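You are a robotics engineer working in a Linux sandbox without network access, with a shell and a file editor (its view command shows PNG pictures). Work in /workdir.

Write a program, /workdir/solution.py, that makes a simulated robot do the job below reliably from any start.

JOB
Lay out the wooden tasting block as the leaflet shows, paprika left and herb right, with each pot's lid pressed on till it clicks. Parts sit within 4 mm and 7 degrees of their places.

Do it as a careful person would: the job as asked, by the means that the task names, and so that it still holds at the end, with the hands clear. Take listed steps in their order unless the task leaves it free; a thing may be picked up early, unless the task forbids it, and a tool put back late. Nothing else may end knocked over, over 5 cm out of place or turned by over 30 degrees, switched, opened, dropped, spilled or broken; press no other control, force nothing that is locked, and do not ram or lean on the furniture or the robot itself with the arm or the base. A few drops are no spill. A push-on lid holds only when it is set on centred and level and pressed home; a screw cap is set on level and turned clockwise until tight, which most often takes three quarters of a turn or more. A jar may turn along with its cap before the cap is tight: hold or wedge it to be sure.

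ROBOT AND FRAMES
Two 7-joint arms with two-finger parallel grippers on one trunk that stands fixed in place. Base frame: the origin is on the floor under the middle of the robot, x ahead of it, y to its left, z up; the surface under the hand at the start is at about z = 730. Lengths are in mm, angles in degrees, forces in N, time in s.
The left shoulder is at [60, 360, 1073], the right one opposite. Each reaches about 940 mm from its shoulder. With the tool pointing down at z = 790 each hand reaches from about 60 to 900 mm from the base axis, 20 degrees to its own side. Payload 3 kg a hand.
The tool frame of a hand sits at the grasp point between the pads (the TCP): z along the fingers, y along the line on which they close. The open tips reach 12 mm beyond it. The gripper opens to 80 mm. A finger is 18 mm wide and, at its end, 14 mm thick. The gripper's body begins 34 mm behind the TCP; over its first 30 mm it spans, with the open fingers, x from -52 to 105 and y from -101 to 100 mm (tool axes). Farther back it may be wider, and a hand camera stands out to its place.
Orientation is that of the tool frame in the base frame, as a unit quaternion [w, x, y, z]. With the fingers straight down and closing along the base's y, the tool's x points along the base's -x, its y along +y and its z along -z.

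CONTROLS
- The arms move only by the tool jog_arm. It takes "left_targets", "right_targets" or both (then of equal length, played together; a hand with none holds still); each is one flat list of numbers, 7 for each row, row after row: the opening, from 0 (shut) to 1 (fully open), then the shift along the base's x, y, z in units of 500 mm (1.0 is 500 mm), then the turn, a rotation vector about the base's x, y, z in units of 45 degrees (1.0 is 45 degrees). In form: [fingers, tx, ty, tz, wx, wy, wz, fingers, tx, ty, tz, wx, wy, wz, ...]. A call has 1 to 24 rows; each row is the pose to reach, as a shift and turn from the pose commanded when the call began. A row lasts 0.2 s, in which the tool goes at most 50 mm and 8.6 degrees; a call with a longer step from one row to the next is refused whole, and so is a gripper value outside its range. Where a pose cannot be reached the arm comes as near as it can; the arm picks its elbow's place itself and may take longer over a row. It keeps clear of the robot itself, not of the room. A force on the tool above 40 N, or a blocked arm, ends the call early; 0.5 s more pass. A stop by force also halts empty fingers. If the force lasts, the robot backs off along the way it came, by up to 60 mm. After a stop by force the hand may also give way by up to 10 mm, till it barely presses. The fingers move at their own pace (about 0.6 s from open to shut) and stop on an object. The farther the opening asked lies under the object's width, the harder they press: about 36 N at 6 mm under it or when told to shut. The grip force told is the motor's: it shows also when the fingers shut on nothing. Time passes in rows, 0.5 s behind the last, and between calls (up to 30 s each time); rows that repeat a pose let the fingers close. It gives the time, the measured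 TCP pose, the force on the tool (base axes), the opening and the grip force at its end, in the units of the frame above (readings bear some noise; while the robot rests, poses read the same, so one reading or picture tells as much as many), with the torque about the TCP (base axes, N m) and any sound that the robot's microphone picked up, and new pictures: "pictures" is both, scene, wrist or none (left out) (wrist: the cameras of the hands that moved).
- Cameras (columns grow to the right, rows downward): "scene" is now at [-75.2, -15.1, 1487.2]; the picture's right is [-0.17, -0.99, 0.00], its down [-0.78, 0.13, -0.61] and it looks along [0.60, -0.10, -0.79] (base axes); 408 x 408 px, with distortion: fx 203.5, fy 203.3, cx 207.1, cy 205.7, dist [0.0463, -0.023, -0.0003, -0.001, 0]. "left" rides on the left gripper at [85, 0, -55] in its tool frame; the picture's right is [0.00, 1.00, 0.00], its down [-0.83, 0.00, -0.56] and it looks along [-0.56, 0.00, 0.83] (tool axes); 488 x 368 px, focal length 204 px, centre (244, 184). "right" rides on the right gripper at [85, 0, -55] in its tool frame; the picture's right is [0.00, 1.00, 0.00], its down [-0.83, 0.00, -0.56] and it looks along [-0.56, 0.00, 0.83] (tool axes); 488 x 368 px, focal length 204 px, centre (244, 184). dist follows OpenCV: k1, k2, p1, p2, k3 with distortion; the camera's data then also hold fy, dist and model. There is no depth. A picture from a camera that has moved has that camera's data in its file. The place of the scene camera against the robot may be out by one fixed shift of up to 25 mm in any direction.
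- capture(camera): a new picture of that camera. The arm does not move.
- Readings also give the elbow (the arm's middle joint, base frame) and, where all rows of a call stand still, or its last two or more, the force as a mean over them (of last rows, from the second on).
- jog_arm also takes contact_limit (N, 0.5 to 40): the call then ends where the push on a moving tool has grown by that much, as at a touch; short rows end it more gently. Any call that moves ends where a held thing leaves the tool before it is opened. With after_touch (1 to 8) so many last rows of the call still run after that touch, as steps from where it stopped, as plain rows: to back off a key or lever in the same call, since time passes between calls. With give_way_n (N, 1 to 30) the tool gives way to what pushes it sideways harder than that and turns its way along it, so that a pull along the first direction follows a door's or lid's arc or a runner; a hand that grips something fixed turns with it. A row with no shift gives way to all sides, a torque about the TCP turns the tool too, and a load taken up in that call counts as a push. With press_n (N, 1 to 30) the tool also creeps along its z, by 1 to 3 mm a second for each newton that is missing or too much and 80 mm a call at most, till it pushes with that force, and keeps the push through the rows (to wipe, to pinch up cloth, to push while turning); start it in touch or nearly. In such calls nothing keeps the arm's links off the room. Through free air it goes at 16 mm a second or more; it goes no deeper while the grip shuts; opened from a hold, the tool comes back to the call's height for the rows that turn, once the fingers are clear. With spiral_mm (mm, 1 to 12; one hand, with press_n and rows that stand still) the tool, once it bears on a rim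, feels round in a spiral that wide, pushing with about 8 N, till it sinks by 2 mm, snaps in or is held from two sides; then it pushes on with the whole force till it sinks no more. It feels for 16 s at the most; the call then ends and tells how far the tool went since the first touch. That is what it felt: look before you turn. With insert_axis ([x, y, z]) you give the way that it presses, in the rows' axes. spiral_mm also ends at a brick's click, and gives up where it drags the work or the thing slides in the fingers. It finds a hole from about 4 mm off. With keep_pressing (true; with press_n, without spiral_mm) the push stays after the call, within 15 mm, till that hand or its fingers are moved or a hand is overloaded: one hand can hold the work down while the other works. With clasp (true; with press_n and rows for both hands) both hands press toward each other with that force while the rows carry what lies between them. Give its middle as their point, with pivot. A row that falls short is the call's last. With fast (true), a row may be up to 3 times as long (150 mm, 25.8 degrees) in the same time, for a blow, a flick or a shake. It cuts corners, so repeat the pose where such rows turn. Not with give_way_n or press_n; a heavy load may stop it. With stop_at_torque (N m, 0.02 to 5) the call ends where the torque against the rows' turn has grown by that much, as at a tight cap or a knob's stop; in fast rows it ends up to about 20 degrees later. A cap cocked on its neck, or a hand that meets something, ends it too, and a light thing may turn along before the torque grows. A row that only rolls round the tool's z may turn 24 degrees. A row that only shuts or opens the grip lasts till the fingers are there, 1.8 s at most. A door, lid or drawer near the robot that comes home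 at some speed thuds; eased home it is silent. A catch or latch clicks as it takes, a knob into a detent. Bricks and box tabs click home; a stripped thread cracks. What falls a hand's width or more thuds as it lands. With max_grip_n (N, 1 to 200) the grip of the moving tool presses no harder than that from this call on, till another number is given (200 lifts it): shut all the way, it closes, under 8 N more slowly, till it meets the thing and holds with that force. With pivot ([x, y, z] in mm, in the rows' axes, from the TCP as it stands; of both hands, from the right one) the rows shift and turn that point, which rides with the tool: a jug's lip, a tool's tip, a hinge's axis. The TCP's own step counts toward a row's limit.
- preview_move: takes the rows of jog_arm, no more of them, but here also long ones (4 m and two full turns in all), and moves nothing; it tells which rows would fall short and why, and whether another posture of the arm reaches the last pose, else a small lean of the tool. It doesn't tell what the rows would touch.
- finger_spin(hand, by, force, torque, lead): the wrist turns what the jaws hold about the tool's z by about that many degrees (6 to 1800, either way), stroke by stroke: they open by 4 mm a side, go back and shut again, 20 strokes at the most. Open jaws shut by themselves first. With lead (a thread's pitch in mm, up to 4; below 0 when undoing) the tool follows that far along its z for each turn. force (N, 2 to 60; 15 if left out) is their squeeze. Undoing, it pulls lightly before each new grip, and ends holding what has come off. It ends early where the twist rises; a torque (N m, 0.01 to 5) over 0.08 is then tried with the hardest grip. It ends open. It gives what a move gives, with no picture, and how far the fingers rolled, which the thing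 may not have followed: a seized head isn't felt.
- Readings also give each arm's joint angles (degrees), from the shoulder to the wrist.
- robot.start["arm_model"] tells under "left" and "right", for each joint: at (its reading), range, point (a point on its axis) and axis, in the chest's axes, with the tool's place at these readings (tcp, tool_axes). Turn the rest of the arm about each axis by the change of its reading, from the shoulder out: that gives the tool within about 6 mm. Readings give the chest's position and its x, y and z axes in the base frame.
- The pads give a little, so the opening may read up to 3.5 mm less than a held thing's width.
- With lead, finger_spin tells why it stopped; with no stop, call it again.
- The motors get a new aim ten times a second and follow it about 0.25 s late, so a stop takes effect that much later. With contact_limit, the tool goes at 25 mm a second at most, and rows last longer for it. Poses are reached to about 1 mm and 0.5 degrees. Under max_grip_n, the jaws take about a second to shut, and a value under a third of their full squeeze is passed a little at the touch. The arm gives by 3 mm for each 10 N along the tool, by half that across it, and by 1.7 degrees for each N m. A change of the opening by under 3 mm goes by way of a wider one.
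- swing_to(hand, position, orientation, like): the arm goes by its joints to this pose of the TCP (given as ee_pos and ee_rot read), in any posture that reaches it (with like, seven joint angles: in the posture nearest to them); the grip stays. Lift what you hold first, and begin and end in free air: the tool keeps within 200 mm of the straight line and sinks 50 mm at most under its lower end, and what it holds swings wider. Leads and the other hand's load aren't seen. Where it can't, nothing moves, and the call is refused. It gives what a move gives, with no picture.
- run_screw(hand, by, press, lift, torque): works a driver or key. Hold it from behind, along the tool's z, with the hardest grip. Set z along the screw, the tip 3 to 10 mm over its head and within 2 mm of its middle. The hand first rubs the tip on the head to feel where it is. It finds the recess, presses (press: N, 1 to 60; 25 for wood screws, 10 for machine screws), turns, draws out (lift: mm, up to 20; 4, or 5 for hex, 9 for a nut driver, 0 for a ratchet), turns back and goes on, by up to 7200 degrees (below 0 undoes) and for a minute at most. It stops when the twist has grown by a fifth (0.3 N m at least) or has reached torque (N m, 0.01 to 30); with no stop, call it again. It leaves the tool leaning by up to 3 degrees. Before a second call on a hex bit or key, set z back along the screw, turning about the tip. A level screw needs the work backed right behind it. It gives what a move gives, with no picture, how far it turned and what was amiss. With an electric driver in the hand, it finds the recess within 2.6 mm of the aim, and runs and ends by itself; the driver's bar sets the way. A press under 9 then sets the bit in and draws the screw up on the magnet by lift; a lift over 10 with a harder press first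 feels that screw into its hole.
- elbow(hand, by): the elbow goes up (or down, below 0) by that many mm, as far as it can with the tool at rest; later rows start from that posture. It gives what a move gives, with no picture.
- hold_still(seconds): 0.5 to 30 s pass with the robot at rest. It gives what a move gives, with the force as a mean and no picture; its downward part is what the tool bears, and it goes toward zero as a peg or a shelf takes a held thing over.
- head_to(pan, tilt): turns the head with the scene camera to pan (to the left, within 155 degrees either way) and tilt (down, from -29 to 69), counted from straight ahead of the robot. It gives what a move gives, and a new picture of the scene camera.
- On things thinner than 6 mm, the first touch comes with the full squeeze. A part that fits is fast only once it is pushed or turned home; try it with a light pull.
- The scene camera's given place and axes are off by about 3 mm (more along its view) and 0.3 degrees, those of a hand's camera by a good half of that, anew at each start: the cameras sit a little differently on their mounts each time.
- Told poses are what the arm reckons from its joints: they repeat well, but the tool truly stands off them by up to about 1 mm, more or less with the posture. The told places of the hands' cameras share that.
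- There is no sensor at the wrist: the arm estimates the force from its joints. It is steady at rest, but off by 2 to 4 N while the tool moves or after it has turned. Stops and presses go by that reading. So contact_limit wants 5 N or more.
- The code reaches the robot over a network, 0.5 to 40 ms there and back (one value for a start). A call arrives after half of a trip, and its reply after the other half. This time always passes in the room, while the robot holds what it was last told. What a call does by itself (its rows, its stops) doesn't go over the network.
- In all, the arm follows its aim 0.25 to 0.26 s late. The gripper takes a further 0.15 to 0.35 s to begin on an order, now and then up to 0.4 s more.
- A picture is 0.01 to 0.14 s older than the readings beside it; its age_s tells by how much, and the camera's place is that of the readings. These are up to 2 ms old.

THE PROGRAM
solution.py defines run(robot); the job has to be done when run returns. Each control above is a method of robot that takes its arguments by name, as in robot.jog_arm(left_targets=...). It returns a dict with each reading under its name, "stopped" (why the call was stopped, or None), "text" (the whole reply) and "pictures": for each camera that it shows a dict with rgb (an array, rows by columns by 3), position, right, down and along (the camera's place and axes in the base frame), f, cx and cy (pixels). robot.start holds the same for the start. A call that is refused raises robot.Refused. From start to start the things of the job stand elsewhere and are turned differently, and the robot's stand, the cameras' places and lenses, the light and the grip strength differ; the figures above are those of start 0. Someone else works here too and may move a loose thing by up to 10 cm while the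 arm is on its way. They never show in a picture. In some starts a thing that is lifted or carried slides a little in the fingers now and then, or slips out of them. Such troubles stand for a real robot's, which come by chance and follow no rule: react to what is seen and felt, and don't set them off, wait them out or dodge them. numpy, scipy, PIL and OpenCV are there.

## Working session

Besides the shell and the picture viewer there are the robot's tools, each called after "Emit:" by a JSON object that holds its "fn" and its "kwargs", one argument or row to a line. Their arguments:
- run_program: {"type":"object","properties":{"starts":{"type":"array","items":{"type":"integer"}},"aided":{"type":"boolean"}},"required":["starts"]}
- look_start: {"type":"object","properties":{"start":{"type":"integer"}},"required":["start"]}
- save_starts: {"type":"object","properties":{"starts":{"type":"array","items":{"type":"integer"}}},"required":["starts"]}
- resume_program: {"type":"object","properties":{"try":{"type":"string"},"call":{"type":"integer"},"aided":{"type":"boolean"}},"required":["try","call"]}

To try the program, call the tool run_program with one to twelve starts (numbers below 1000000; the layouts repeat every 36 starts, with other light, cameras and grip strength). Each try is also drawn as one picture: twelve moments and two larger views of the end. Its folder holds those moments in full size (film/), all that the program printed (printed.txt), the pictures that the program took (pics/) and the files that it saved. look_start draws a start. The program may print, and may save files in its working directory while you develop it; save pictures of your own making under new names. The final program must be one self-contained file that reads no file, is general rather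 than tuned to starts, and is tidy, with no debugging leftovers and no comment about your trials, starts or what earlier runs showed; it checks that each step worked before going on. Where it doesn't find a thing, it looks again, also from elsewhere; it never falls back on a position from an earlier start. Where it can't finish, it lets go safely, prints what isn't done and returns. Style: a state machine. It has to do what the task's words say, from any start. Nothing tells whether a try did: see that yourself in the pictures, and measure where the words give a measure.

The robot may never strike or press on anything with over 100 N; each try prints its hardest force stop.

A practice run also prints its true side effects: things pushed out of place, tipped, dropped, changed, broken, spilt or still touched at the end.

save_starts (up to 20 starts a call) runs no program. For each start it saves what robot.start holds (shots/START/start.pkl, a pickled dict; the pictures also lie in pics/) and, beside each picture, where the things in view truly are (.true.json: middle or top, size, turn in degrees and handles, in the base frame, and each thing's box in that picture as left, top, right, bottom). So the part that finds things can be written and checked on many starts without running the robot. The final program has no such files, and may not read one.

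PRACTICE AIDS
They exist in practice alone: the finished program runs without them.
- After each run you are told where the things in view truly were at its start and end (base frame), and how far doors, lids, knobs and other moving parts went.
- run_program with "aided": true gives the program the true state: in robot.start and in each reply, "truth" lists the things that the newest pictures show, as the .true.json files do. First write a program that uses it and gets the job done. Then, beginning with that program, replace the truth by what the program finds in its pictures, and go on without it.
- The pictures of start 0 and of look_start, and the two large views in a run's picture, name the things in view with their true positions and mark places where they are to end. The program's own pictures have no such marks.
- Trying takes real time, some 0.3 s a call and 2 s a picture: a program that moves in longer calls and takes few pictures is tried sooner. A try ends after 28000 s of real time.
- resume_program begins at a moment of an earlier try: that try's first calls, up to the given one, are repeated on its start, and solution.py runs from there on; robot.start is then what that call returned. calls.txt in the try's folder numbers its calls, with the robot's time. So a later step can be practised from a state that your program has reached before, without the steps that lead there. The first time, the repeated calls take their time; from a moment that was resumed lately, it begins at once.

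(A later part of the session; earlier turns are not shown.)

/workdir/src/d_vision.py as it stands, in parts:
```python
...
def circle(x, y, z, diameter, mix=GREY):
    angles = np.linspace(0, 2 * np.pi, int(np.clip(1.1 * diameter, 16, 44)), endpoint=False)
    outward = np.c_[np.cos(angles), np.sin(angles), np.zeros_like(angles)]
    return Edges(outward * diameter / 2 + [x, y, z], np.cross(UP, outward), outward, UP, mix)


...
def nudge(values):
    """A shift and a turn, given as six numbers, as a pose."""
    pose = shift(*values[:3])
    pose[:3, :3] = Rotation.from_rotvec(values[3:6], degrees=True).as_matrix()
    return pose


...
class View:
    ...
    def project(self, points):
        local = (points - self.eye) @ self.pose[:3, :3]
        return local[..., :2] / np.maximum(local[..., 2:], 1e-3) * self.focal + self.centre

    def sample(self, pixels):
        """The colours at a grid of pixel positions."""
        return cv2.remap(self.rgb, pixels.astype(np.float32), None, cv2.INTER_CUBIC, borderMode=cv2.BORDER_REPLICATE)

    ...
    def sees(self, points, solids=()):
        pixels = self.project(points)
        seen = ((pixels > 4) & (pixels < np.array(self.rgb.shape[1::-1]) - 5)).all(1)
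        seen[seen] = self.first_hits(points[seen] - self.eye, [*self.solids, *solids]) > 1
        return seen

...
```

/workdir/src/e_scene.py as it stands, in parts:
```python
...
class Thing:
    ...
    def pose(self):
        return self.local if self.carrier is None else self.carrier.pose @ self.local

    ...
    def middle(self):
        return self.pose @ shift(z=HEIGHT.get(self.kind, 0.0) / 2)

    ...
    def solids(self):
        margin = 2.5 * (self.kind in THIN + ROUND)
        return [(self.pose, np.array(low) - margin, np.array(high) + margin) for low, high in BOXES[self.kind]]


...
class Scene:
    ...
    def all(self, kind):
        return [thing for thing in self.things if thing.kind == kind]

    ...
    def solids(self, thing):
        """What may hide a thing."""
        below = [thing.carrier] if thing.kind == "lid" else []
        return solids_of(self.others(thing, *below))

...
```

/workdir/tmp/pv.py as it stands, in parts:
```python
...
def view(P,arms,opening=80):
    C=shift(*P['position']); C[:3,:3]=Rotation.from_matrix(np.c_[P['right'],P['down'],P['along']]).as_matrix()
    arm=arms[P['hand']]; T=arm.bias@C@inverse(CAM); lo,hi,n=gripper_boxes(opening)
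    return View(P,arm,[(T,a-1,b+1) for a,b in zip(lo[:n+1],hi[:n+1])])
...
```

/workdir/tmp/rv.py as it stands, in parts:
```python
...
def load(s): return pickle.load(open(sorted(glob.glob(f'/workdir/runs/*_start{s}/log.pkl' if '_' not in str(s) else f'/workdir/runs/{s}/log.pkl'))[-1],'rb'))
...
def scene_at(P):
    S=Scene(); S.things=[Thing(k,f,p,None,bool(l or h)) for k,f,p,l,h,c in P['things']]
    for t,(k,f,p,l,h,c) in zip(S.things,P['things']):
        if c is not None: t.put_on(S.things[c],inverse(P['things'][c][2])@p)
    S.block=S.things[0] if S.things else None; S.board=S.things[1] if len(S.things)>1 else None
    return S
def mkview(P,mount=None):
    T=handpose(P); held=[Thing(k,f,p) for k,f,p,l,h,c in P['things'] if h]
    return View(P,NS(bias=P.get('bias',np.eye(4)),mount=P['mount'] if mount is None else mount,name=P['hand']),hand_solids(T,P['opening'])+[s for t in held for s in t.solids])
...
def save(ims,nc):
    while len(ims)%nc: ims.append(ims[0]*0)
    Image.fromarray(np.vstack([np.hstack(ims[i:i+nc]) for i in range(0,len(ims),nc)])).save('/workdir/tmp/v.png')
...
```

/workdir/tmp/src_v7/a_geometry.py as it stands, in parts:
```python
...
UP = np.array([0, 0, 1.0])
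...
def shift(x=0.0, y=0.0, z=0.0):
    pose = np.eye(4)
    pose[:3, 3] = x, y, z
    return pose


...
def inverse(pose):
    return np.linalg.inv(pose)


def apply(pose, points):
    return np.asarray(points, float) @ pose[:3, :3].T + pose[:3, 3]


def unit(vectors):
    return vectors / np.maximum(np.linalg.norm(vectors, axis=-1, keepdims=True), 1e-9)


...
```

Emit:
{"fn": "run_program", "kwargs": {
  "starts": [316,303,305],
  "aided": true
}}

```text
start 316: the program ran to its end; ended at 980 s after 653 calls; force stops 0; side effects: none; picture: runs/045_start316/film.png
truly, at the start (base frame, mm): tasting block middle [603.0, -120.0, 752.0], turned -170.0 degrees; paprika cracker middle [670.0, -345.0, 777.0], turned -90.0 degrees; paprika cracker middle [669.0, 127.0, 777.0], turned -90.0 degrees; paprika cracker middle [670.0, -401.0, 777.0], turned -90.0 degrees; paprika dip pot middle [783.0, 34.0, 759.0], turned -76.0 degrees; tasting spoon middle [651.0, 21.0, 785.0], turned -90.0 degrees; paprika sign middle [688.0, -446.0, 776.0], turned -90.0 degrees; herb cracker middle [669.0, 155.0, 777.0], turned -90.0 degrees; herb cracker middle [670.0, -373.0, 777.0], turned -90.0 degrees; herb cracker middle [669.0, 99.0, 777.0], turned -90.0 degrees; herb dip pot middle [823.0, -333.0, 759.0], turned -77.0 degrees; tasting spoon middle [652.0, -479.0, 785.0], turned -90.0 degrees; herb sign middle [687.0, 54.0, 776.0], turned -90.0 degrees; orange pot lid middle [765.0, -509.0, 746.0], turned -46.0 degrees; green pot lid middle [848.0, 114.0, 746.0], turned -71.0 degrees; slotted holder middle [670.0, -412.0, 750.0], turned -90.0 degrees
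truly, at the end (base frame, mm): tasting block middle [604.0, -120.0, 752.0], turned -170.0 degrees; paprika cracker middle [658.0, -145.0, 779.0], turned -170.0 degrees; paprika cracker middle [631.0, -152.0, 779.0], turned -170.0 degrees; paprika cracker middle [684.0, -142.0, 779.0], turned -170.0 degrees; paprika dip pot middle [641.0, -74.0, 765.0], turned -115.0 degrees; tasting spoon middle [699.0, -65.0, 787.0], turned -167.0 degrees; paprika sign middle [716.0, -135.0, 778.0], turned -170.0 degrees; herb cracker middle [587.0, -157.0, 779.0], turned -170.0 degrees; herb cracker middle [536.0, -169.0, 779.0], turned -170.0 degrees; herb cracker middle [562.0, -164.0, 779.0], turned -170.0 degrees; herb dip pot middle [553.0, -91.0, 765.0], turned 24.0 degrees; herb sign middle [503.0, -173.0, 778.0], turned -170.0 degrees; orange pot lid middle [641.0, -74.0, 783.0], turned 81.0 degrees; green pot lid middle [553.0, -91.0, 783.0], turned -96.0 degrees; slotted holder middle [670.0, -412.0, 750.0], turned -90.0 degrees; red cloth middle [739.0, -664.0, 735.0], its own corners [[874.0, -594.0, 731.0], [867.0, -739.0, 731.0], [617.0, -765.0, 731.0], [609.0, -628.0, 731.0]], 56% lying open
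Done: every part is in its place, and both lids clicked.

start 303: the program ran to its end; ended at 780 s after 531 calls; force stops 0; side effects: none; picture: runs/045_start303/film.png
truly, at the start (base frame, mm): tasting block middle [705.0, -96.0, 752.0], turned -92.0 degrees; paprika cracker middle [659.0, -288.0, 777.0], turned -91.0 degrees; paprika cracker middle [669.0, 184.0, 777.0], turned -91.0 degrees; paprika cracker middle [658.0, -344.0, 777.0], turned -91.0 degrees; paprika dip pot middle [748.0, 95.0, 759.0], turned -56.0 degrees; tasting spoon middle [649.0, 78.0, 785.0], turned -91.0 degrees; paprika sign middle [675.0, -389.0, 776.0], turned -91.0 degrees; herb cracker middle [670.0, 212.0, 777.0], turned -91.0 degrees; herb cracker middle [658.0, -316.0, 777.0], turned -91.0 degrees; herb cracker middle [669.0, 156.0, 777.0], turned -91.0 degrees; herb dip pot middle [835.0, -219.0, 759.0], turned -31.0 degrees; tasting spoon middle [638.0, -422.0, 785.0], turned -91.0 degrees; herb sign middle [686.0, 110.0, 776.0], turned -91.0 degrees; orange pot lid middle [748.0, -399.0, 746.0], turned -133.0 degrees; green pot lid middle [888.0, 169.0, 746.0], turned 96.0 degrees; slotted holder middle [657.0, -355.0, 750.0], turned -91.0 degrees
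truly, at the end (base frame, mm): tasting block middle [705.0, -96.0, 752.0], turned -92.0 degrees; paprika cracker middle [742.0, -76.0, 779.0], turned -92.0 degrees; paprika cracker middle [744.0, -24.0, 779.0], turned -92.0 degrees; paprika cracker middle [741.0, -50.0, 779.0], turned -92.0 degrees; paprika dip pot middle [669.0, -49.0, 765.0], turned 81.0 degrees; tasting spoon middle [670.0, 6.0, 787.0], turned -92.0 degrees; paprika sign middle [745.0, 11.0, 778.0], turned -92.0 degrees; herb cracker middle [736.0, -171.0, 779.0], turned -92.0 degrees; herb cracker middle [739.0, -120.0, 779.0], turned -92.0 degrees; herb cracker middle [740.0, -146.0, 779.0], turned -92.0 degrees; herb dip pot middle [665.0, -140.0, 765.0], turned 9.0 degrees; tasting spoon middle [667.0, -199.0, 787.0], turned -92.0 degrees; herb sign middle [737.0, -205.0, 778.0], turned -92.0 degrees; orange pot lid middle [669.0, -49.0, 783.0], turned -119.0 degrees; green pot lid middle [665.0, -140.0, 783.0], turned 80.0 degrees; slotted holder middle [657.0, -355.0, 750.0], turned -91.0 degrees
Done: every part is in its place, and both lids clicked.

start 305: the program ran to its end; ended at 910 s after 593 calls; force stops 0; side effects: none; picture: runs/045_start305/film.png
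truly, at the start (base frame, mm): tasting block middle [723.0, -134.0, 752.0], turned 83.0 degrees; paprika cracker middle [619.0, -307.0, 777.0], turned -90.0 degrees; paprika cracker middle [621.0, 165.0, 777.0], turned -90.0 degrees; paprika cracker middle [619.0, -363.0, 777.0], turned -90.0 degrees; paprika dip pot middle [779.0, 76.0, 759.0], turned -46.0 degrees; tasting spoon middle [603.0, 60.0, 785.0], turned -90.0 degrees; paprika sign middle [637.0, -408.0, 776.0], turned -90.0 degrees; herb cracker middle [621.0, 193.0, 777.0], turned -90.0 degrees; herb cracker middle [619.0, -335.0, 777.0], turned -90.0 degrees; herb cracker middle [621.0, 137.0, 777.0], turned -90.0 degrees; herb dip pot middle [748.0, -393.0, 759.0], turned 28.0 degrees; tasting spoon middle [601.0, -440.0, 785.0], turned -90.0 degrees; herb sign middle [639.0, 92.0, 776.0], turned -90.0 degrees; orange pot lid middle [829.0, -440.0, 746.0], turned 30.0 degrees; green pot lid middle [798.0, 160.0, 746.0], turned -32.0 degrees; slotted holder middle [621.0, 126.0, 750.0], turned -90.0 degrees
truly, at the end (base frame, mm): tasting block middle [723.0, -134.0, 752.0], turned 83.0 degrees; paprika cracker middle [684.0, -151.0, 779.0], turned 83.0 degrees; paprika cracker middle [678.0, -202.0, 779.0], turned 83.0 degrees; paprika cracker middle [683.0, -176.0, 779.0], turned 83.0 degrees; paprika dip pot middle [754.0, -183.0, 765.0], turned 73.0 degrees; tasting spoon middle [771.0, -33.0, 787.0], turned 82.0 degrees; paprika sign middle [674.0, -237.0, 778.0], turned 82.0 degrees; herb cracker middle [699.0, -55.0, 779.0], turned 83.0 degrees; herb cracker middle [692.0, -107.0, 779.0], turned 83.0 degrees; herb cracker middle [694.0, -81.0, 779.0], turned 83.0 degrees; tasting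 spoon middle [747.0, -242.0, 787.0], turned 86.0 degrees; herb sign middle [700.0, -22.0, 778.0], turned 83.0 degrees; orange pot lid middle [754.0, -183.0, 783.0], turned 35.0 degrees; green pot lid middle [767.0, -94.0, 783.0], turned 57.0 degrees; slotted holder middle [619.0, -373.0, 750.0], turned -90.0 degrees; red cloth middle [690.0, -614.0, 735.0], its own corners [[825.0, -543.0, 731.0], [818.0, -689.0, 731.0], [567.0, -714.0, 731.0], [560.0, -578.0, 731.0]], 56% lying open
Done: every part is in its place, and both lids clicked.
```

```bash
cd /workdir; for s in 316 303 305; do echo == $s; grep -E "ASKEW|PUSH_HOME|before|after|touch|SETBACK|STRAIGHTEN|STOPPED" runs/045_start$s/notes.txt | sed 's/^ *[0-9.]* #[0-9]* *//; s/ op [0-9.]*//; s/ pic [0-9]*//' | tr '\n' ';' | sed 's/ASKEW/\nASKEW/g' | cut -c1-330; echo; done; cat tmp/o1.txt
```

```text
== 316

ASKEW 10;touch 8 left 4.6;before [ 631. -150.  779.] [([631.0, -152.0, 779.0], 0)];PUSH_HOME PAPRIKA CRACKER;touch 6 left -0.6;after [([631.0, -152.0, 779.0], 0)] False False;
ASKEW -10;touch 8 left 17.9;touch 8 left 27.0;touch 8 left 17.8;touch 8 left 9.2;before [ 657. -146.  779.] [([657.0, -145.0, 779.0], 0)];PUSH_HOME PAPRIKA CRACKER;touch 6 left 0.1;after [([654.0, -146.0, 779.0], 6)] False False;
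ASKEW 13;touch 8 left 6.5;before [ 683. -142.  780.] [([683.0, -142.0, 779.0], 0)];PUSH_HOME PAPRIKA CRACKER;touch 6 left 0.4;after [([683.0, -142.0, 779.0], 0)] False False;
ASKEW -13;touch 8 left 5.5;before [ 588. -158.  780.] [([587.0, -158.0, 779.0], 0)];PUSH_HOME HERB CRACKER;touch 6 left -0.5;after [([590.0, -157.0, 779.0], 5)] False False;
ASKEW 8;touch 8 left 3.9;before [ 563. -163.  780.] [([562.0, -164.0, 779.0], 0)];PUSH_HOME HERB CRACKER;touch 6 left -0.5;after [([565.0, -164.0, 779.0], 6)] False False;
ASKEW -16;touch 8 left 3.6;before [ 538. -167.  780.] [([536.0, -168.0, 779.0], 0)];PUSH_HOME HERB CRACKER;touch 6 left -2.9;after [([536.0, -168.0, 779.0], 0)] False False;
ASKEW 6;touch 8 left 16.5;touch 8 left 18.4;touch 8 left 0.5;before [ 717. -135.  778.] [([716.0, -135.0, 778.0], 0)];PUSH_HOME PAPRIKA SIGN;touch 6 left 0.3;after [([716.0, -135.0, 778.0], 0)] False False;
ASKEW -8;touch 8 left 1.9;before [ 504. -173.  778.] [([503.0, -173.0, 778.0], 0)];PUSH_HOME HERB SIGN;touch 6 left -4.5;after [([503.0, -173.0, 778.0], 0)] False True;touch 8 left -0.0;touch 8 left -0.0;touch 8 left 5.0;STOPPED stopped in row 2 (right hand): it sank and bears again, or is held from two sides; the commanded pose
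ASKEW 6;touch 8 left 0.3;before [700. -64. 787.] [([697.0, -66.0, 787.0], 5)];PUSH_HOME SPOON;touch 6 left -0.3;after [([697.0, -65.0, 787.0], 5)] False False;
ASKEW -7;touch 8 left -5.4;before [ 496. -101.  787.] [([495.0, -104.0, 787.0], 5)];PUSH_HOME SPOON;touch 6 left -4.9;after [([495.0, -104.0, 787.0], 6)] False True;STRAIGHTEN;touch 6 left -0.0;STRAIGHTEN;touch 6 left -0.0;STRAIGHTEN;touch 6 left 0.1;STRAIGHTEN;touch 6 left 0.1;STRAIGHTEN;touch 6 left -0.0;STRAIGHTEN;touch 6 lef

== 303

ASKEW 10;touch 8 left 4.5;before [741. -76. 780.] [([742.0, -76.0, 779.0], 0)];PUSH_HOME PAPRIKA CRACKER;touch 6 left -0.6;after [([742.0, -73.0, 779.0], 6)] False False;
ASKEW -10;touch 8 left 4.2;before [742. -50. 780.] [([741.0, -50.0, 779.0], 0)];PUSH_HOME PAPRIKA CRACKER;touch 6 left -0.7;after [([741.0, -50.0, 779.0], 0)] False False;
ASKEW 13;touch 8 left 5.6;before [744. -24. 780.] [([744.0, -24.0, 779.0], 0)];PUSH_HOME PAPRIKA CRACKER;touch 6 left 0.4;after [([744.0, -24.0, 779.0], 0)] False False;
ASKEW -13;touch 8 left 9.4;touch 8 left 27.4;touch 8 left 9.4;before [ 740. -120.  780.] [([738.0, -119.0, 779.0], 0)];PUSH_HOME HERB CRACKER;touch 6 left -0.6;after [([738.0, -119.0, 779.0], 0)] False False;
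ASKEW 8;touch 8 left 4.3;before [ 739. -146.  779.] [([739.0, -143.0, 780.0], 4)];PUSH_HOME HERB CRACKER;touch 6 left -0.9;after [([740.0, -142.0, 779.0], 6)] False False;
ASKEW -16;touch 8 left 7.2;before [ 738. -172.  779.] [([736.0, -171.0, 779.0], 0)];PUSH_HOME HERB CRACKER;touch 6 left -0.8;after [([736.0, -171.0, 779.0], 0)] False False;
ASKEW 6;touch 8 left 0.5;before [745.  10. 778.] [([745.0, 11.0, 778.0], 0)];PUSH_HOME PAPRIKA SIGN;touch 6 left -0.8;after [([745.0, 11.0, 778.0], 0)] False False;
ASKEW -8;touch 8 left 4.1;before [ 737. -205.  778.] [([737.0, -205.0, 778.0], 0)];PUSH_HOME HERB SIGN;touch 6 left -0.7;after [([737.0, -205.0, 778.0], 0)] False False;touch 8 left 0.2;touch 8 left 1.0;touch 8 left 0.7;touch 16 left -1.2;touch 8 left 1.3;
ASKEW 6;touch 8 left 0.6;before [672.   8. 787.] [([671.0, 6.0, 787.0], 6)];PUSH_HOME SPOON;touch 6 left 0.5;after [([670.0, 6.0, 787.0], 6)] False False;
ASKEW -7;touch 8 left 1.1;before [ 664. -199.  787.] [([667.0, -199.0, 787.0], 6)];PUSH_HOME SPOON;touch 6 left -0.2;after [([667.0, -199.0, 787.0], 6)] False False;STRAIGHTEN;touch 6 left -1.0;

== 305

ASKEW 10;touch 8 left 4.2;before [ 684. -151.  780.] [([684.0, -151.0, 779.0], 0)];PUSH_HOME PAPRIKA CRACKER;touch 6 left 0.3;after [([685.0, -149.0, 780.0], 3)] False False;
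ASKEW -10;touch 8 left 12.0;touch 8 left 29.6;touch 8 left 12.0;before [ 681. -176.  780.] [([683.0, -176.0, 779.0], 0)];PUSH_HOME PAPRIKA CRACKER;touch 6 left 0.3;after [([683.0, -176.0, 779.0], 0)] False False;
ASKEW 13;touch 8 left 7.4;before [ 677. -201.  780.] [([678.0, -202.0, 779.0], 0)];PUSH_HOME PAPRIKA CRACKER;touch 6 left 0.1;after [([678.0, -202.0, 779.0], 0)] False False;
ASKEW -13;touch 8 left 6.3;before [ 690. -107.  780.] [([692.0, -107.0, 779.0], 0)];PUSH_HOME HERB CRACKER;touch 6 left 0.3;after [([692.0, -107.0, 779.0], 0)] False False;
ASKEW 8;touch 8 left 13.4;touch 8 left 21.2;touch 8 left 13.1;touch 8 left 13.2;touch 8 left 12.6;touch 8 left 21.6;touch 8 left 12.5;touch 8 left 13.5;touch 8 left 3.6;before [693. -81. 780.] [([694.0, -81.0, 779.0], 0)];PUSH_HOME HERB CRACKER;touch 6 left 0.1;after [([694.0, -81.0, 779.0], 0)] False False;
ASKEW -16;touch 8 left 9.5;touch 8 left 25.2;touch 8 left 10.1;before [697. -55. 780.] [([690.0, -54.0, 786.0], 18)];PUSH_HOME HERB CRACKER;touch 6 left 12.6;touch 10 left 11.9;touch 15 left 7.7;after [([699.0, -55.0, 779.0], 0)] True False;before [697. -55. 780.] [([699.0, -55.0, 779.0], 0)];PUSH_HOME HERB CRACKER;touch 6 left 
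ASKEW 6;touch 8 left 0.5;before [ 673. -235.  778.] [([674.0, -237.0, 778.0], 0)];PUSH_HOME PAPRIKA SIGN;touch 6 left 0.1;after [([674.0, -237.0, 778.0], 0)] False False;
ASKEW -8;touch 8 left 17.3;touch 8 left 18.9;touch 8 left 17.3;touch 8 left 17.1;touch 8 left 19.0;touch 8 left 17.4;touch 8 left 3.6;before [701. -21. 778.] [([702.0, -22.0, 778.0], 0)];PUSH_HOME HERB SIGN;touch 6 left 0.5;after [([700.0, -22.0, 778.0], 5)] False False;touch 8 left -0.0;touch 8 left -0.2;touch 8 left 1.2;touch 
ASKEW 6;touch 8 left 0.5;before [ 746. -241.  787.] [([747.0, -242.0, 787.0], 0)];PUSH_HOME SPOON;touch 6 left 0.0;after [([747.0, -242.0, 787.0], 0)] False False;
ASKEW -7;touch 8 left 0.3;before [773. -35. 787.] [([771.0, -33.0, 787.0], 6)];PUSH_HOME SPOON;touch 6 left 0.3;after [([771.0, -33.0, 787.0], 7)] False False;STRAIGHTEN;touch 6 left -0.0;

bright 044_start316 True True [] []
bright 044_start315 True True [] []
bright 044_start312 True True [] []
bright 044_start311 True True [] []
bright 044_start310 True True [] []
bright 044_start309 True True [] []
bright 044_start308 True True [] []
bright 044_start307 True True [] []
bright 044_start306 True True [] []
bright 044_start305 True True [] []
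bright 044_start304 True True [] []
bright 044_start303 True True [] []
bright 043_start302 True True [] []
bright 043_start301 True True [] []
bright 043_start300 True True [] []
bright 043_start299 True True [] []
bright 043_start298 True True [] []
bright 043_start296 True True [] []
bright 043_start295 True True [] []
bright 043_start294 True True [] []
bright 043_start293 True True [] []
bright 043_start292 True True [] []
bright 043_start291 True True [] [('paprika cracker', 0.46)]
bright 043_start290 True True [] []
warm 044_start316 True True [] []
warm 044_start315 True True [] []
warm 044_start312 True True [] []
warm 044_start311 True True [] []
warm 044_start310 True True [] []
warm 044_start309 True True [] []
warm 044_start308 True True [] []
warm 044_start307 True True [] []
warm 044_start306 True True [] []
warm 044_start305 True True [] []
warm 044_start304 True True [] []
warm 044_start303 True True [] []
warm 043_start302 True True [] []
warm 043_start301 True True [] []
warm 043_start300 True True [] []
warm 043_start299 True True [] []
warm 043_start298 True True [] []
warm 043_start296 True True [] []
warm 043_start295 True True [] []
warm 043_start294 True True [] []
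warm 043_start293 True True [] [('paprika cracker', 0.48)]
warm 043_start292 True True [] []
warm 043_start291 True True [] [('paprika cracker', 0.46)]
warm 043_start290 True True [] []
dark 044_start316 True True [] []
dark 044_start315 True True [] []
dark 044_start312 True True [] []
dark 044_start311 True True [] [('paprika cracker', 0.42)]
dark 044_start310 True True [] []
dark 044_start309 True True [] []
dark 044_start308 True True [] []
dark 044_start307 True True [] [('paprika cracker', 0.54)]
dark 044_start306 True True [] []
dark 044_start305 True True [] []
dark 044_start304 True True [] []
dark 044_start303 True True [] []
dark 043_start302 True True [] []
dark 043_start301 True True [] []
dark 043_start300 True True [] []
dark 043_start299 True True [] []
dark 043_start298 True True [] []
dark 043_start296 True True [] [('paprika cracker', 0.54)]
dark 043_start295 True True [] []
dark 043_start294 True True [] [('paprika cracker', 0.53)]
```

```bash
cd /workdir; cat > tmp/k8.py <<'E'
import sys; sys.path[:0]=['/workdir/tmp']
from rv import *
import collections
R=collections.defaultdict(list)
for f in sorted(glob.glob('/workdir/runs/0[234]*/log.pkl')):
    try: L=pickle.load(open(f,'rb'))
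    except Exception: continue
    last={}
    for P in L[-25:]:
        T=P.get('truth') or []
        B=[x for x in T if 'block' in x['name']]
        if not B or not P['tag'].startswith(('sight','inspect')) or len(P['things'][0])!=6: continue
        b=B[0]; W=scene_at(P).block.pose.copy(); W[:2,3]=b['centre'][:2]
        for x in T:
            for k,c in (('spoon',(104,-38)),('sign',(108,35))):
                if k in x['name']:
                    l=apply(inverse(W),x['centre']); d=np.array([abs(l[0])-c[0],l[1]-c[1]])
                    if np.hypot(*d)<8: last[k,l[0]>0]=(x['tilt'],round(float(np.hypot(*d)),1),x['centre'][2],f[14:-8])
    for (k,_),v in last.items(): R[k].append(v)
for k,v in R.items():
    print(k,len(v),collections.Counter(x[0] for x in v)); print([x for x in v if x[0]>=4])
E
cd tmp; python3 k8.py; tail -28 o1.txt | grep -v "True True \[\] \[\]"; wc -l o1.txt
```

```text
sign 93 Counter({0: 90, 5: 2, 2: 1})
[(5, 2.1, 778.0, '034_start230'), (5, 2.1, 778.0, '045_start305')]
spoon 82 Counter({0: 73, 6: 5, 4: 1, 3: 1, 5: 1, 7: 1})
[(4, 3.1, 787.0, '025_start15'), (6, 4.0, 787.0, '031_start287'), (6, 4.1, 787.0, '033_start287'), (5, 2.9, 787.0, '034_start227'), (6, 3.5, 787.0, '045_start303'), (6, 3.9, 787.0, '045_start303'), (7, 4.0, 787.0, '045_start305'), (6, 3.2, 787.0, '045_start316')]
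warm 043_start293 True True [] [('paprika cracker', 0.48)]
warm 043_start291 True True [] [('paprika cracker', 0.46)]
dark 044_start311 True True [] [('paprika cracker', 0.42)]
dark 044_start307 True True [] [('paprika cracker', 0.54)]
dark 043_start296 True True [] [('paprika cracker', 0.54)]
dark 043_start294 True True [] [('paprika cracker', 0.53)]
dark 043_start293 True True [] [('paprika cracker', 0.44), ('herb cracker', 0.52), ('paprika cracker', 0.52)]
dark 043_start291 True True [] [('paprika cracker', 0.51), ('paprika cracker', 0.43)]
71 o1.txt
```

```bash
cd /workdir; cat > tmp/k9.py <<'E'
import sys; sys.path[:0]=['/workdir/tmp']
from rv import *
out=[]
for f in sorted(glob.glob('/workdir/runs/0[234]*/log.pkl')):
    try: L=pickle.load(open(f,'rb'))
    except Exception: continue
    if not L or not L[-1].get('truth') or len(L[-1]['things'][0])!=6: continue
    idx=[i for i,P in enumerate(L) if P['tag'].startswith('inspect')][-3:]
    if len(idx)<3: continue
    ins=[L[i] for i in idx]; sig=[P for P in L[idx[-1]+1:idx[-1]+7] if P['tag'].startswith('sight')]
    out.append((f[14:-8],ins,sig))
pickle.dump(out,open('/workdir/tmp/insp.pkl','wb')); print(len(out))
E
cd tmp; python3 k9.py; cat > k10.py <<'E'
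import sys; sys.path[:0]=['/workdir/tmp']
from rv import *
D=pickle.load(open('/workdir/tmp/insp.pkl','rb')); ims=[]
for name,ins,sig in D:
    S=scene_at((sig or ins)[0])
    for t in S.all('spoon'):
        if t.carrier is not S.block: continue
        tr=[x for P in ins+sig for x in P['truth'] if 'spoon' in x['name'] and np.linalg.norm(x['centre']-t.middle[:3,3])<9]
        if not tr or not(tr[0]['tilt']>=4 or name in('045_start305','034_start227')): continue
        row=[]
        for P in (ins+sig+[None]*9)[:9]:
            if P is None: row.append(np.zeros((180,180,3),np.uint8)); continue
            v=mkview(P); c=v.project(apply(t.pose,[[0,0,50]]))[0]
            M=np.array([[2,0,90-2*c[0]],[0,2,90-2*c[1]]]); im=cv2.warpAffine(P['rgb'],M,(180,180),flags=cv2.INTER_CUBIC)
            for z in (18,40,69,82):
                q=(v.project(apply(t.pose,[[0,0,z]]))[0]-c)*2+90; cv2.circle(im,tuple(int(round(x)) for x in q),1,(0,255,255),-1)
            row.append(im)
        row=np.hstack(row); cv2.putText(row,f"{name} tilt {tr[0]['tilt']}",(3,12),0,0.45,(255,255,0),1); ims.append(row)
save(ims,1)
E
python3 k10.py
```

```text
45
```

View /workdir/tmp/v.png

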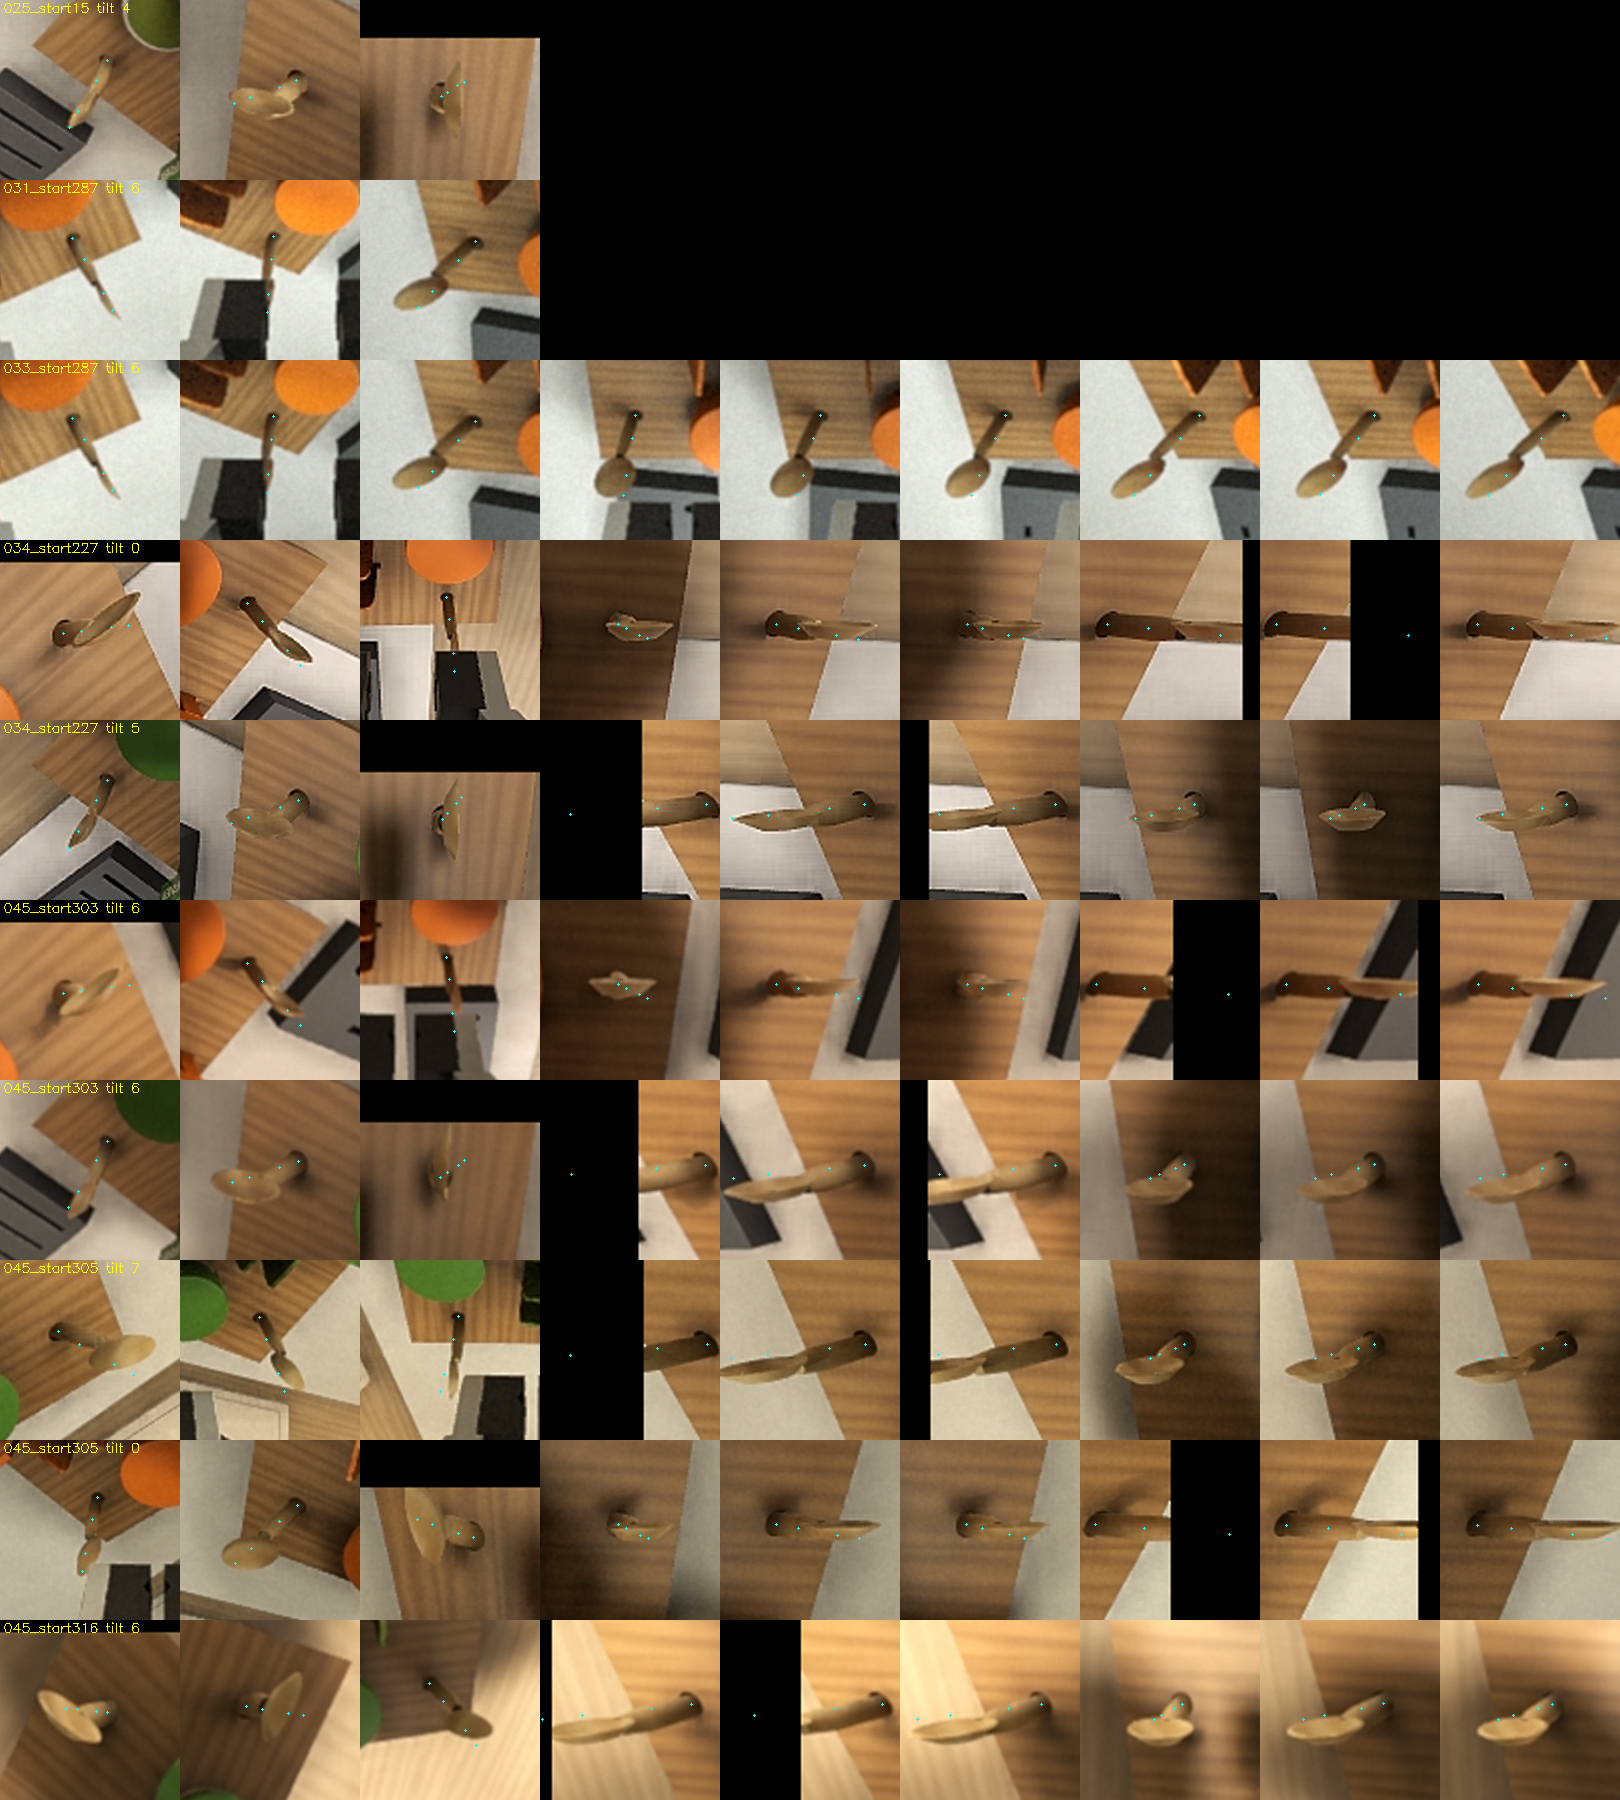

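```bash
cd /workdir/tmp; cat > k11.py <<'E'
import sys; sys.path[:0]=['/workdir/tmp']
from rv import *
D=pickle.load(open('/workdir/tmp/insp.pkl','rb'))
def outline_match(view, poses, solids, A=11, B=14, Y=-2.5, Z=69, R=3.7, d=0.9, clip=0.2, stem=True):
    pose=poses[len(poses)//2]
    angles=np.linspace(0,2*np.pi,36,endpoint=False)
    rim=np.c_[A*np.cos(angles),0*angles+Y,Z+B*np.sin(angles)]; along=np.c_[-A*np.sin(angles),0*angles,B*np.cos(angles)]
    side=unit(np.cross(UP,apply(inverse(pose),view.eye)))
    if stem:
        st=np.array([s*R*side+z*UP for s in (-1,1) for z in range(26,52,3)])
        rim=np.vstack([rim,st]); along=np.vstack([along,np.tile(UP,(len(st),1))])
    seen=view.sees(apply(pose,rim),solids)
    if not seen.any(): return np.zeros(len(poses)),0
    rim,along=rim[seen],along[seen]
    px=np.array([view.project(apply(p,rim)) for p in poses])
    n=unit(view.project(apply(pose,rim+0.01*along))-view.project(apply(pose,rim)))[:,::-1]*[1,-1]
    a,b=(view.sample(px+s*d*n).clip(0) for s in (-1,1))
    return np.linalg.norm(np.log((a+15)/(b+15)),axis=2).clip(0,clip).sum(1),seen.sum()
G=np.array([(a,b) for a in np.arange(-7,7.1,0.5) for b in np.arange(-7,7.1,0.5) if np.hypot(a,b)<=7.5])
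data=[]
for name,ins,sig in D:
    S=scene_at((sig or ins)[-1]); vi=[mkview(P) for P in ins]; vs=[mkview(P) for P in sig]
    for t in S.all('spoon'):
        if t.carrier is not S.block: continue
        tr=[x for P in ins+sig for x in P['truth'] if 'spoon' in x['name'] and np.linalg.norm(x['centre']-t.middle[:3,3])<9]
        if not tr: continue
        poses=[t.pose@shift(z=9)@nudge([0,0,0,-b,a,0])@shift(z=-9) for a,b in G]
        off=apply(inverse(t.pose),tr[0]['centre'])[:2]
        data.append((name,tr[0]['tilt'],off,poses,vi,vs,S.solids(t)))
def ev(which,show=False,**k):
    res=[]
    for name,tilt,off,poses,vi,vs,sol in data:
        V={'i':vi,'s':vs,'a':vi+vs}[which]
        if not V: continue
        r=[outline_match(v,poses,sol,**k) for v in V]; sc=sum(x for x,_ in r)/max(1,sum(n for _,n in r))
        g=G[sc.argmax()]; res.append((tilt,np.hypot(*g),name,g,off))
    up=np.array([r[1] for r in res if r[0]<2]); print(which,k,'upright',len(up),np.percentile(up,[50,90,97,100]),'>3.5:',(up>3.5).sum(),'leaning',[(r[0],round(float(r[1]),1)) for r in res if r[0]>=2],flush=True)
    if show:
        print(np.mean([r[3] for r in res if r[0]<2 and r[1]<3],0))
        for r in res:
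            if r[0]>=2 or r[1]>3: print('  ',r[2],r[0],r[3],'off',r[4])
if __name__=='__main__':
    for w in 'isa': ev(w,True)
E
time python3 k11.py
```

```text
i {} upright 69 [1.12 2.5  4.48 5.52] >3.5: 4 leaning [(4, 5.1), (6, 5.5), (3, 3.2), (6, 5.9), (5, 4.7), (6, 6.0), (6, 6.5), (7, 6.5), (6, 5.6)]
[ 0.23 -0.13]
   022_start22 0 [0.5 5.5] off [-0.86  0.84]
   025_start15 4 [-4.5  2.5] off [-4.06 -0.38]
   025_start4 0 [0. 4.] off [-0.87 -1.19]
   025_start4 0 [-2.   4.5] off [-1.87 -0.12]
   031_start287 6 [-5.5  0.5] off [-1.82  0.55]
   031_start314 3 [ 1. -3.] off [ 1.19 -2.47]
   033_start283 0 [0.  4.5] off [-0.04  0.81]
   033_start287 6 [-5.5  2. ] off [-2.47  1.12]
   034_start227 5 [-4.   2.5] off [-1.83  2.03]
   036_start224 0 [-3.  -0.5] off [-0.49 -1.88]
   045_start303 6 [ 6.  -0.5] off [ 2.73 -1.27]
   045_start303 6 [0.5 6.5] off [-0.3   3.31]
   045_start305 7 [3.5 5.5] off [1.29 1.91]
   045_start316 6 [1.  5.5] off [0.75 3.41]
s {} upright 46 [1.12 4.32 6.9  7.28] >3.5: 6 leaning [(6, 6.3), (5, 5.1), (6, 6.1), (6, 6.0), (7, 6.3), (6, 5.5)]
[ 0.29 -0.14]
   033_start283 0 [-7.   0.5] off [-0.04  0.81]
   033_start287 6 [-6.  2.] off [-2.47  1.12]
   034_start227 5 [-4.5  2.5] off [-1.83  2.03]
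   035_start216 0 [ 3.5 -1. ] off [0.24 0.17]
   035_start216 0 [-5.5 -0.5] off [ 0.24 -0.53]
   035_start246 0 [-5.  0.] off [ 0.86 -1.26]
   035_start250 0 [-7. -2.] off [ 1.32 -0.49]
   036_start219 0 [-6.5 -1.5] off [-0.88 -1.42]
   040_start223 0 [ 3.  -1.5] off [ 1.41 -2.05]
   045_start303 6 [ 6. -1.] off [ 2.73 -1.27]
   045_start303 6 [0.5 6. ] off [-0.3   3.31]
   045_start305 7 [3.  5.5] off [1.29 1.91]
   045_start316 6 [0.  5.5] off [0.75 3.41]
a {} upright 69 [1.   2.5  4.03 5.52] >3.5: 6 leaning [(4, 5.1), (6, 5.5), (3, 3.2), (6, 6.3), (5, 4.7), (6, 6.0), (6, 6.0), (7, 6.5), (6, 5.5)]
[ 0.21 -0.22]
   022_start22 0 [0.5 5.5] off [-0.86  0.84]
   025_start15 4 [-4.5  2.5] off [-4.06 -0.38]
   025_start4 0 [0. 4.] off [-0.87 -1.19]
   025_start4 0 [-2.   4.5] off [-1.87 -0.12]
   031_start287 6 [-5.5  0.5] off [-1.82  0.55]
   031_start314 3 [ 1. -3.] off [ 1.19 -2.47]
   033_start283 0 [-0.5  4. ] off [-0.04  0.81]
   033_start287 6 [-6.  2.] off [-2.47  1.12]
   034_start227 5 [-4.   2.5] off [-1.83  2.03]
   035_start216 0 [ 3.5 -1. ] off [0.24 0.17]
   036_start221 0 [-3.5 -1. ] off [-0.45 -0.9 ]
   045_start303 6 [ 6.  -0.5] off [ 2.73 -1.27]
   045_start303 6 [0. 6.] off [-0.3   3.31]
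   045_start305 7 [3.5 5.5] off [1.29 1.91]
   045_start316 6 [0.5 5.5] off [0.75 3.41]
real	0m24.453s
user	0m23.282s
sys	0m0.790s
```

```bash
cd /workdir/tmp; cat > k12.py <<'E'
from k11 import *
import k11
def ev2(**k):
    SC=[]
    for name,tilt,off,poses,vi,vs,sol in data:
        if not vs: continue
        r=[outline_match(v,poses,sol,**k) for v in vi+vs]; sc=sum(x for x,_ in r)/max(1,sum(n for _,n in r)); SC.append((tilt,sc,name))
    L=np.hypot(*G.T)
    gain=np.array([sc[L>4].max()/sc[L<2.5].max() for t,sc,_ in SC]); T=np.array([t for t,_,_ in SC])
    print(k,'upright top',np.sort(gain[T<2])[-4:],'leaning',np.sort(gain[T>=4]),SC[np.argmax(gain*(T<2))][2],flush=True)
ev2(); ev2(stem=False); ev2(clip=0.12); ev2(clip=0.3); ev2(d=1.3); ev2(d=0.6); ev2(A=10.3); ev2(A=10.3,B=13); ev2(Z=68); ev2(Z=70); ev2(R=4); ev2(R=3.3); ev2(Y=-2); ev2(Y=-3)
E
time python3 k12.py
```

```text
{} upright top [0.97 0.99 1.   1.11] leaning [1.16 1.3  1.49 1.52 1.55 1.68] 033_start283
{'stem': False} upright top [0.96 0.97 0.98 1.25] leaning [1.23 1.47 1.56 1.75 1.88 1.9 ] 033_start283
{'clip': 0.12} upright top [0.98 0.99 1.   1.09] leaning [1.12 1.19 1.32 1.34 1.35 1.43] 033_start283
{'clip': 0.3} upright top [0.96 0.96 0.99 1.1 ] leaning [1.18 1.42 1.6  1.76 1.79 1.94] 033_start283
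{'d': 1.3} upright top [0.98 0.99 1.   1.09] leaning [1.16 1.24 1.35 1.38 1.4  1.46] 033_start283
{'d': 0.6} upright top [0.96 0.97 0.98 1.09] leaning [1.17 1.39 1.63 1.76 1.77 1.92] 033_start283
{'A': 10.3} upright top [0.97 0.97 0.98 1.1 ] leaning [1.16 1.32 1.49 1.52 1.53 1.68] 033_start283
{'A': 10.3, 'B': 13} upright top [0.96 0.96 0.98 1.08] leaning [1.15 1.28 1.49 1.5  1.5  1.63] 033_start283
{'Z': 68} upright top [0.96 0.97 0.99 1.11] leaning [1.14 1.31 1.48 1.48 1.51 1.7 ] 033_start283
{'Z': 70} upright top [0.98 1.01 1.01 1.08] leaning [1.17 1.28 1.51 1.54 1.58 1.6 ] 033_start283
{'R': 4} upright top [0.97 0.97 0.98 1.11] leaning [1.17 1.34 1.5  1.5  1.57 1.64] 033_start283
{'R': 3.3} upright top [0.97 0.99 0.99 1.13] leaning [1.12 1.21 1.44 1.46 1.5  1.66] 033_start283
{'Y': -2} upright top [0.97 0.98 0.98 1.08] leaning [1.15 1.19 1.47 1.47 1.49 1.62] 033_start283
{'Y': -3} upright top [0.98 0.99 0.99 1.13] leaning [1.15 1.34 1.55 1.57 1.66 1.79] 033_start283
real	1m41.163s
user	1m37.425s
sys	0m2.126s
```

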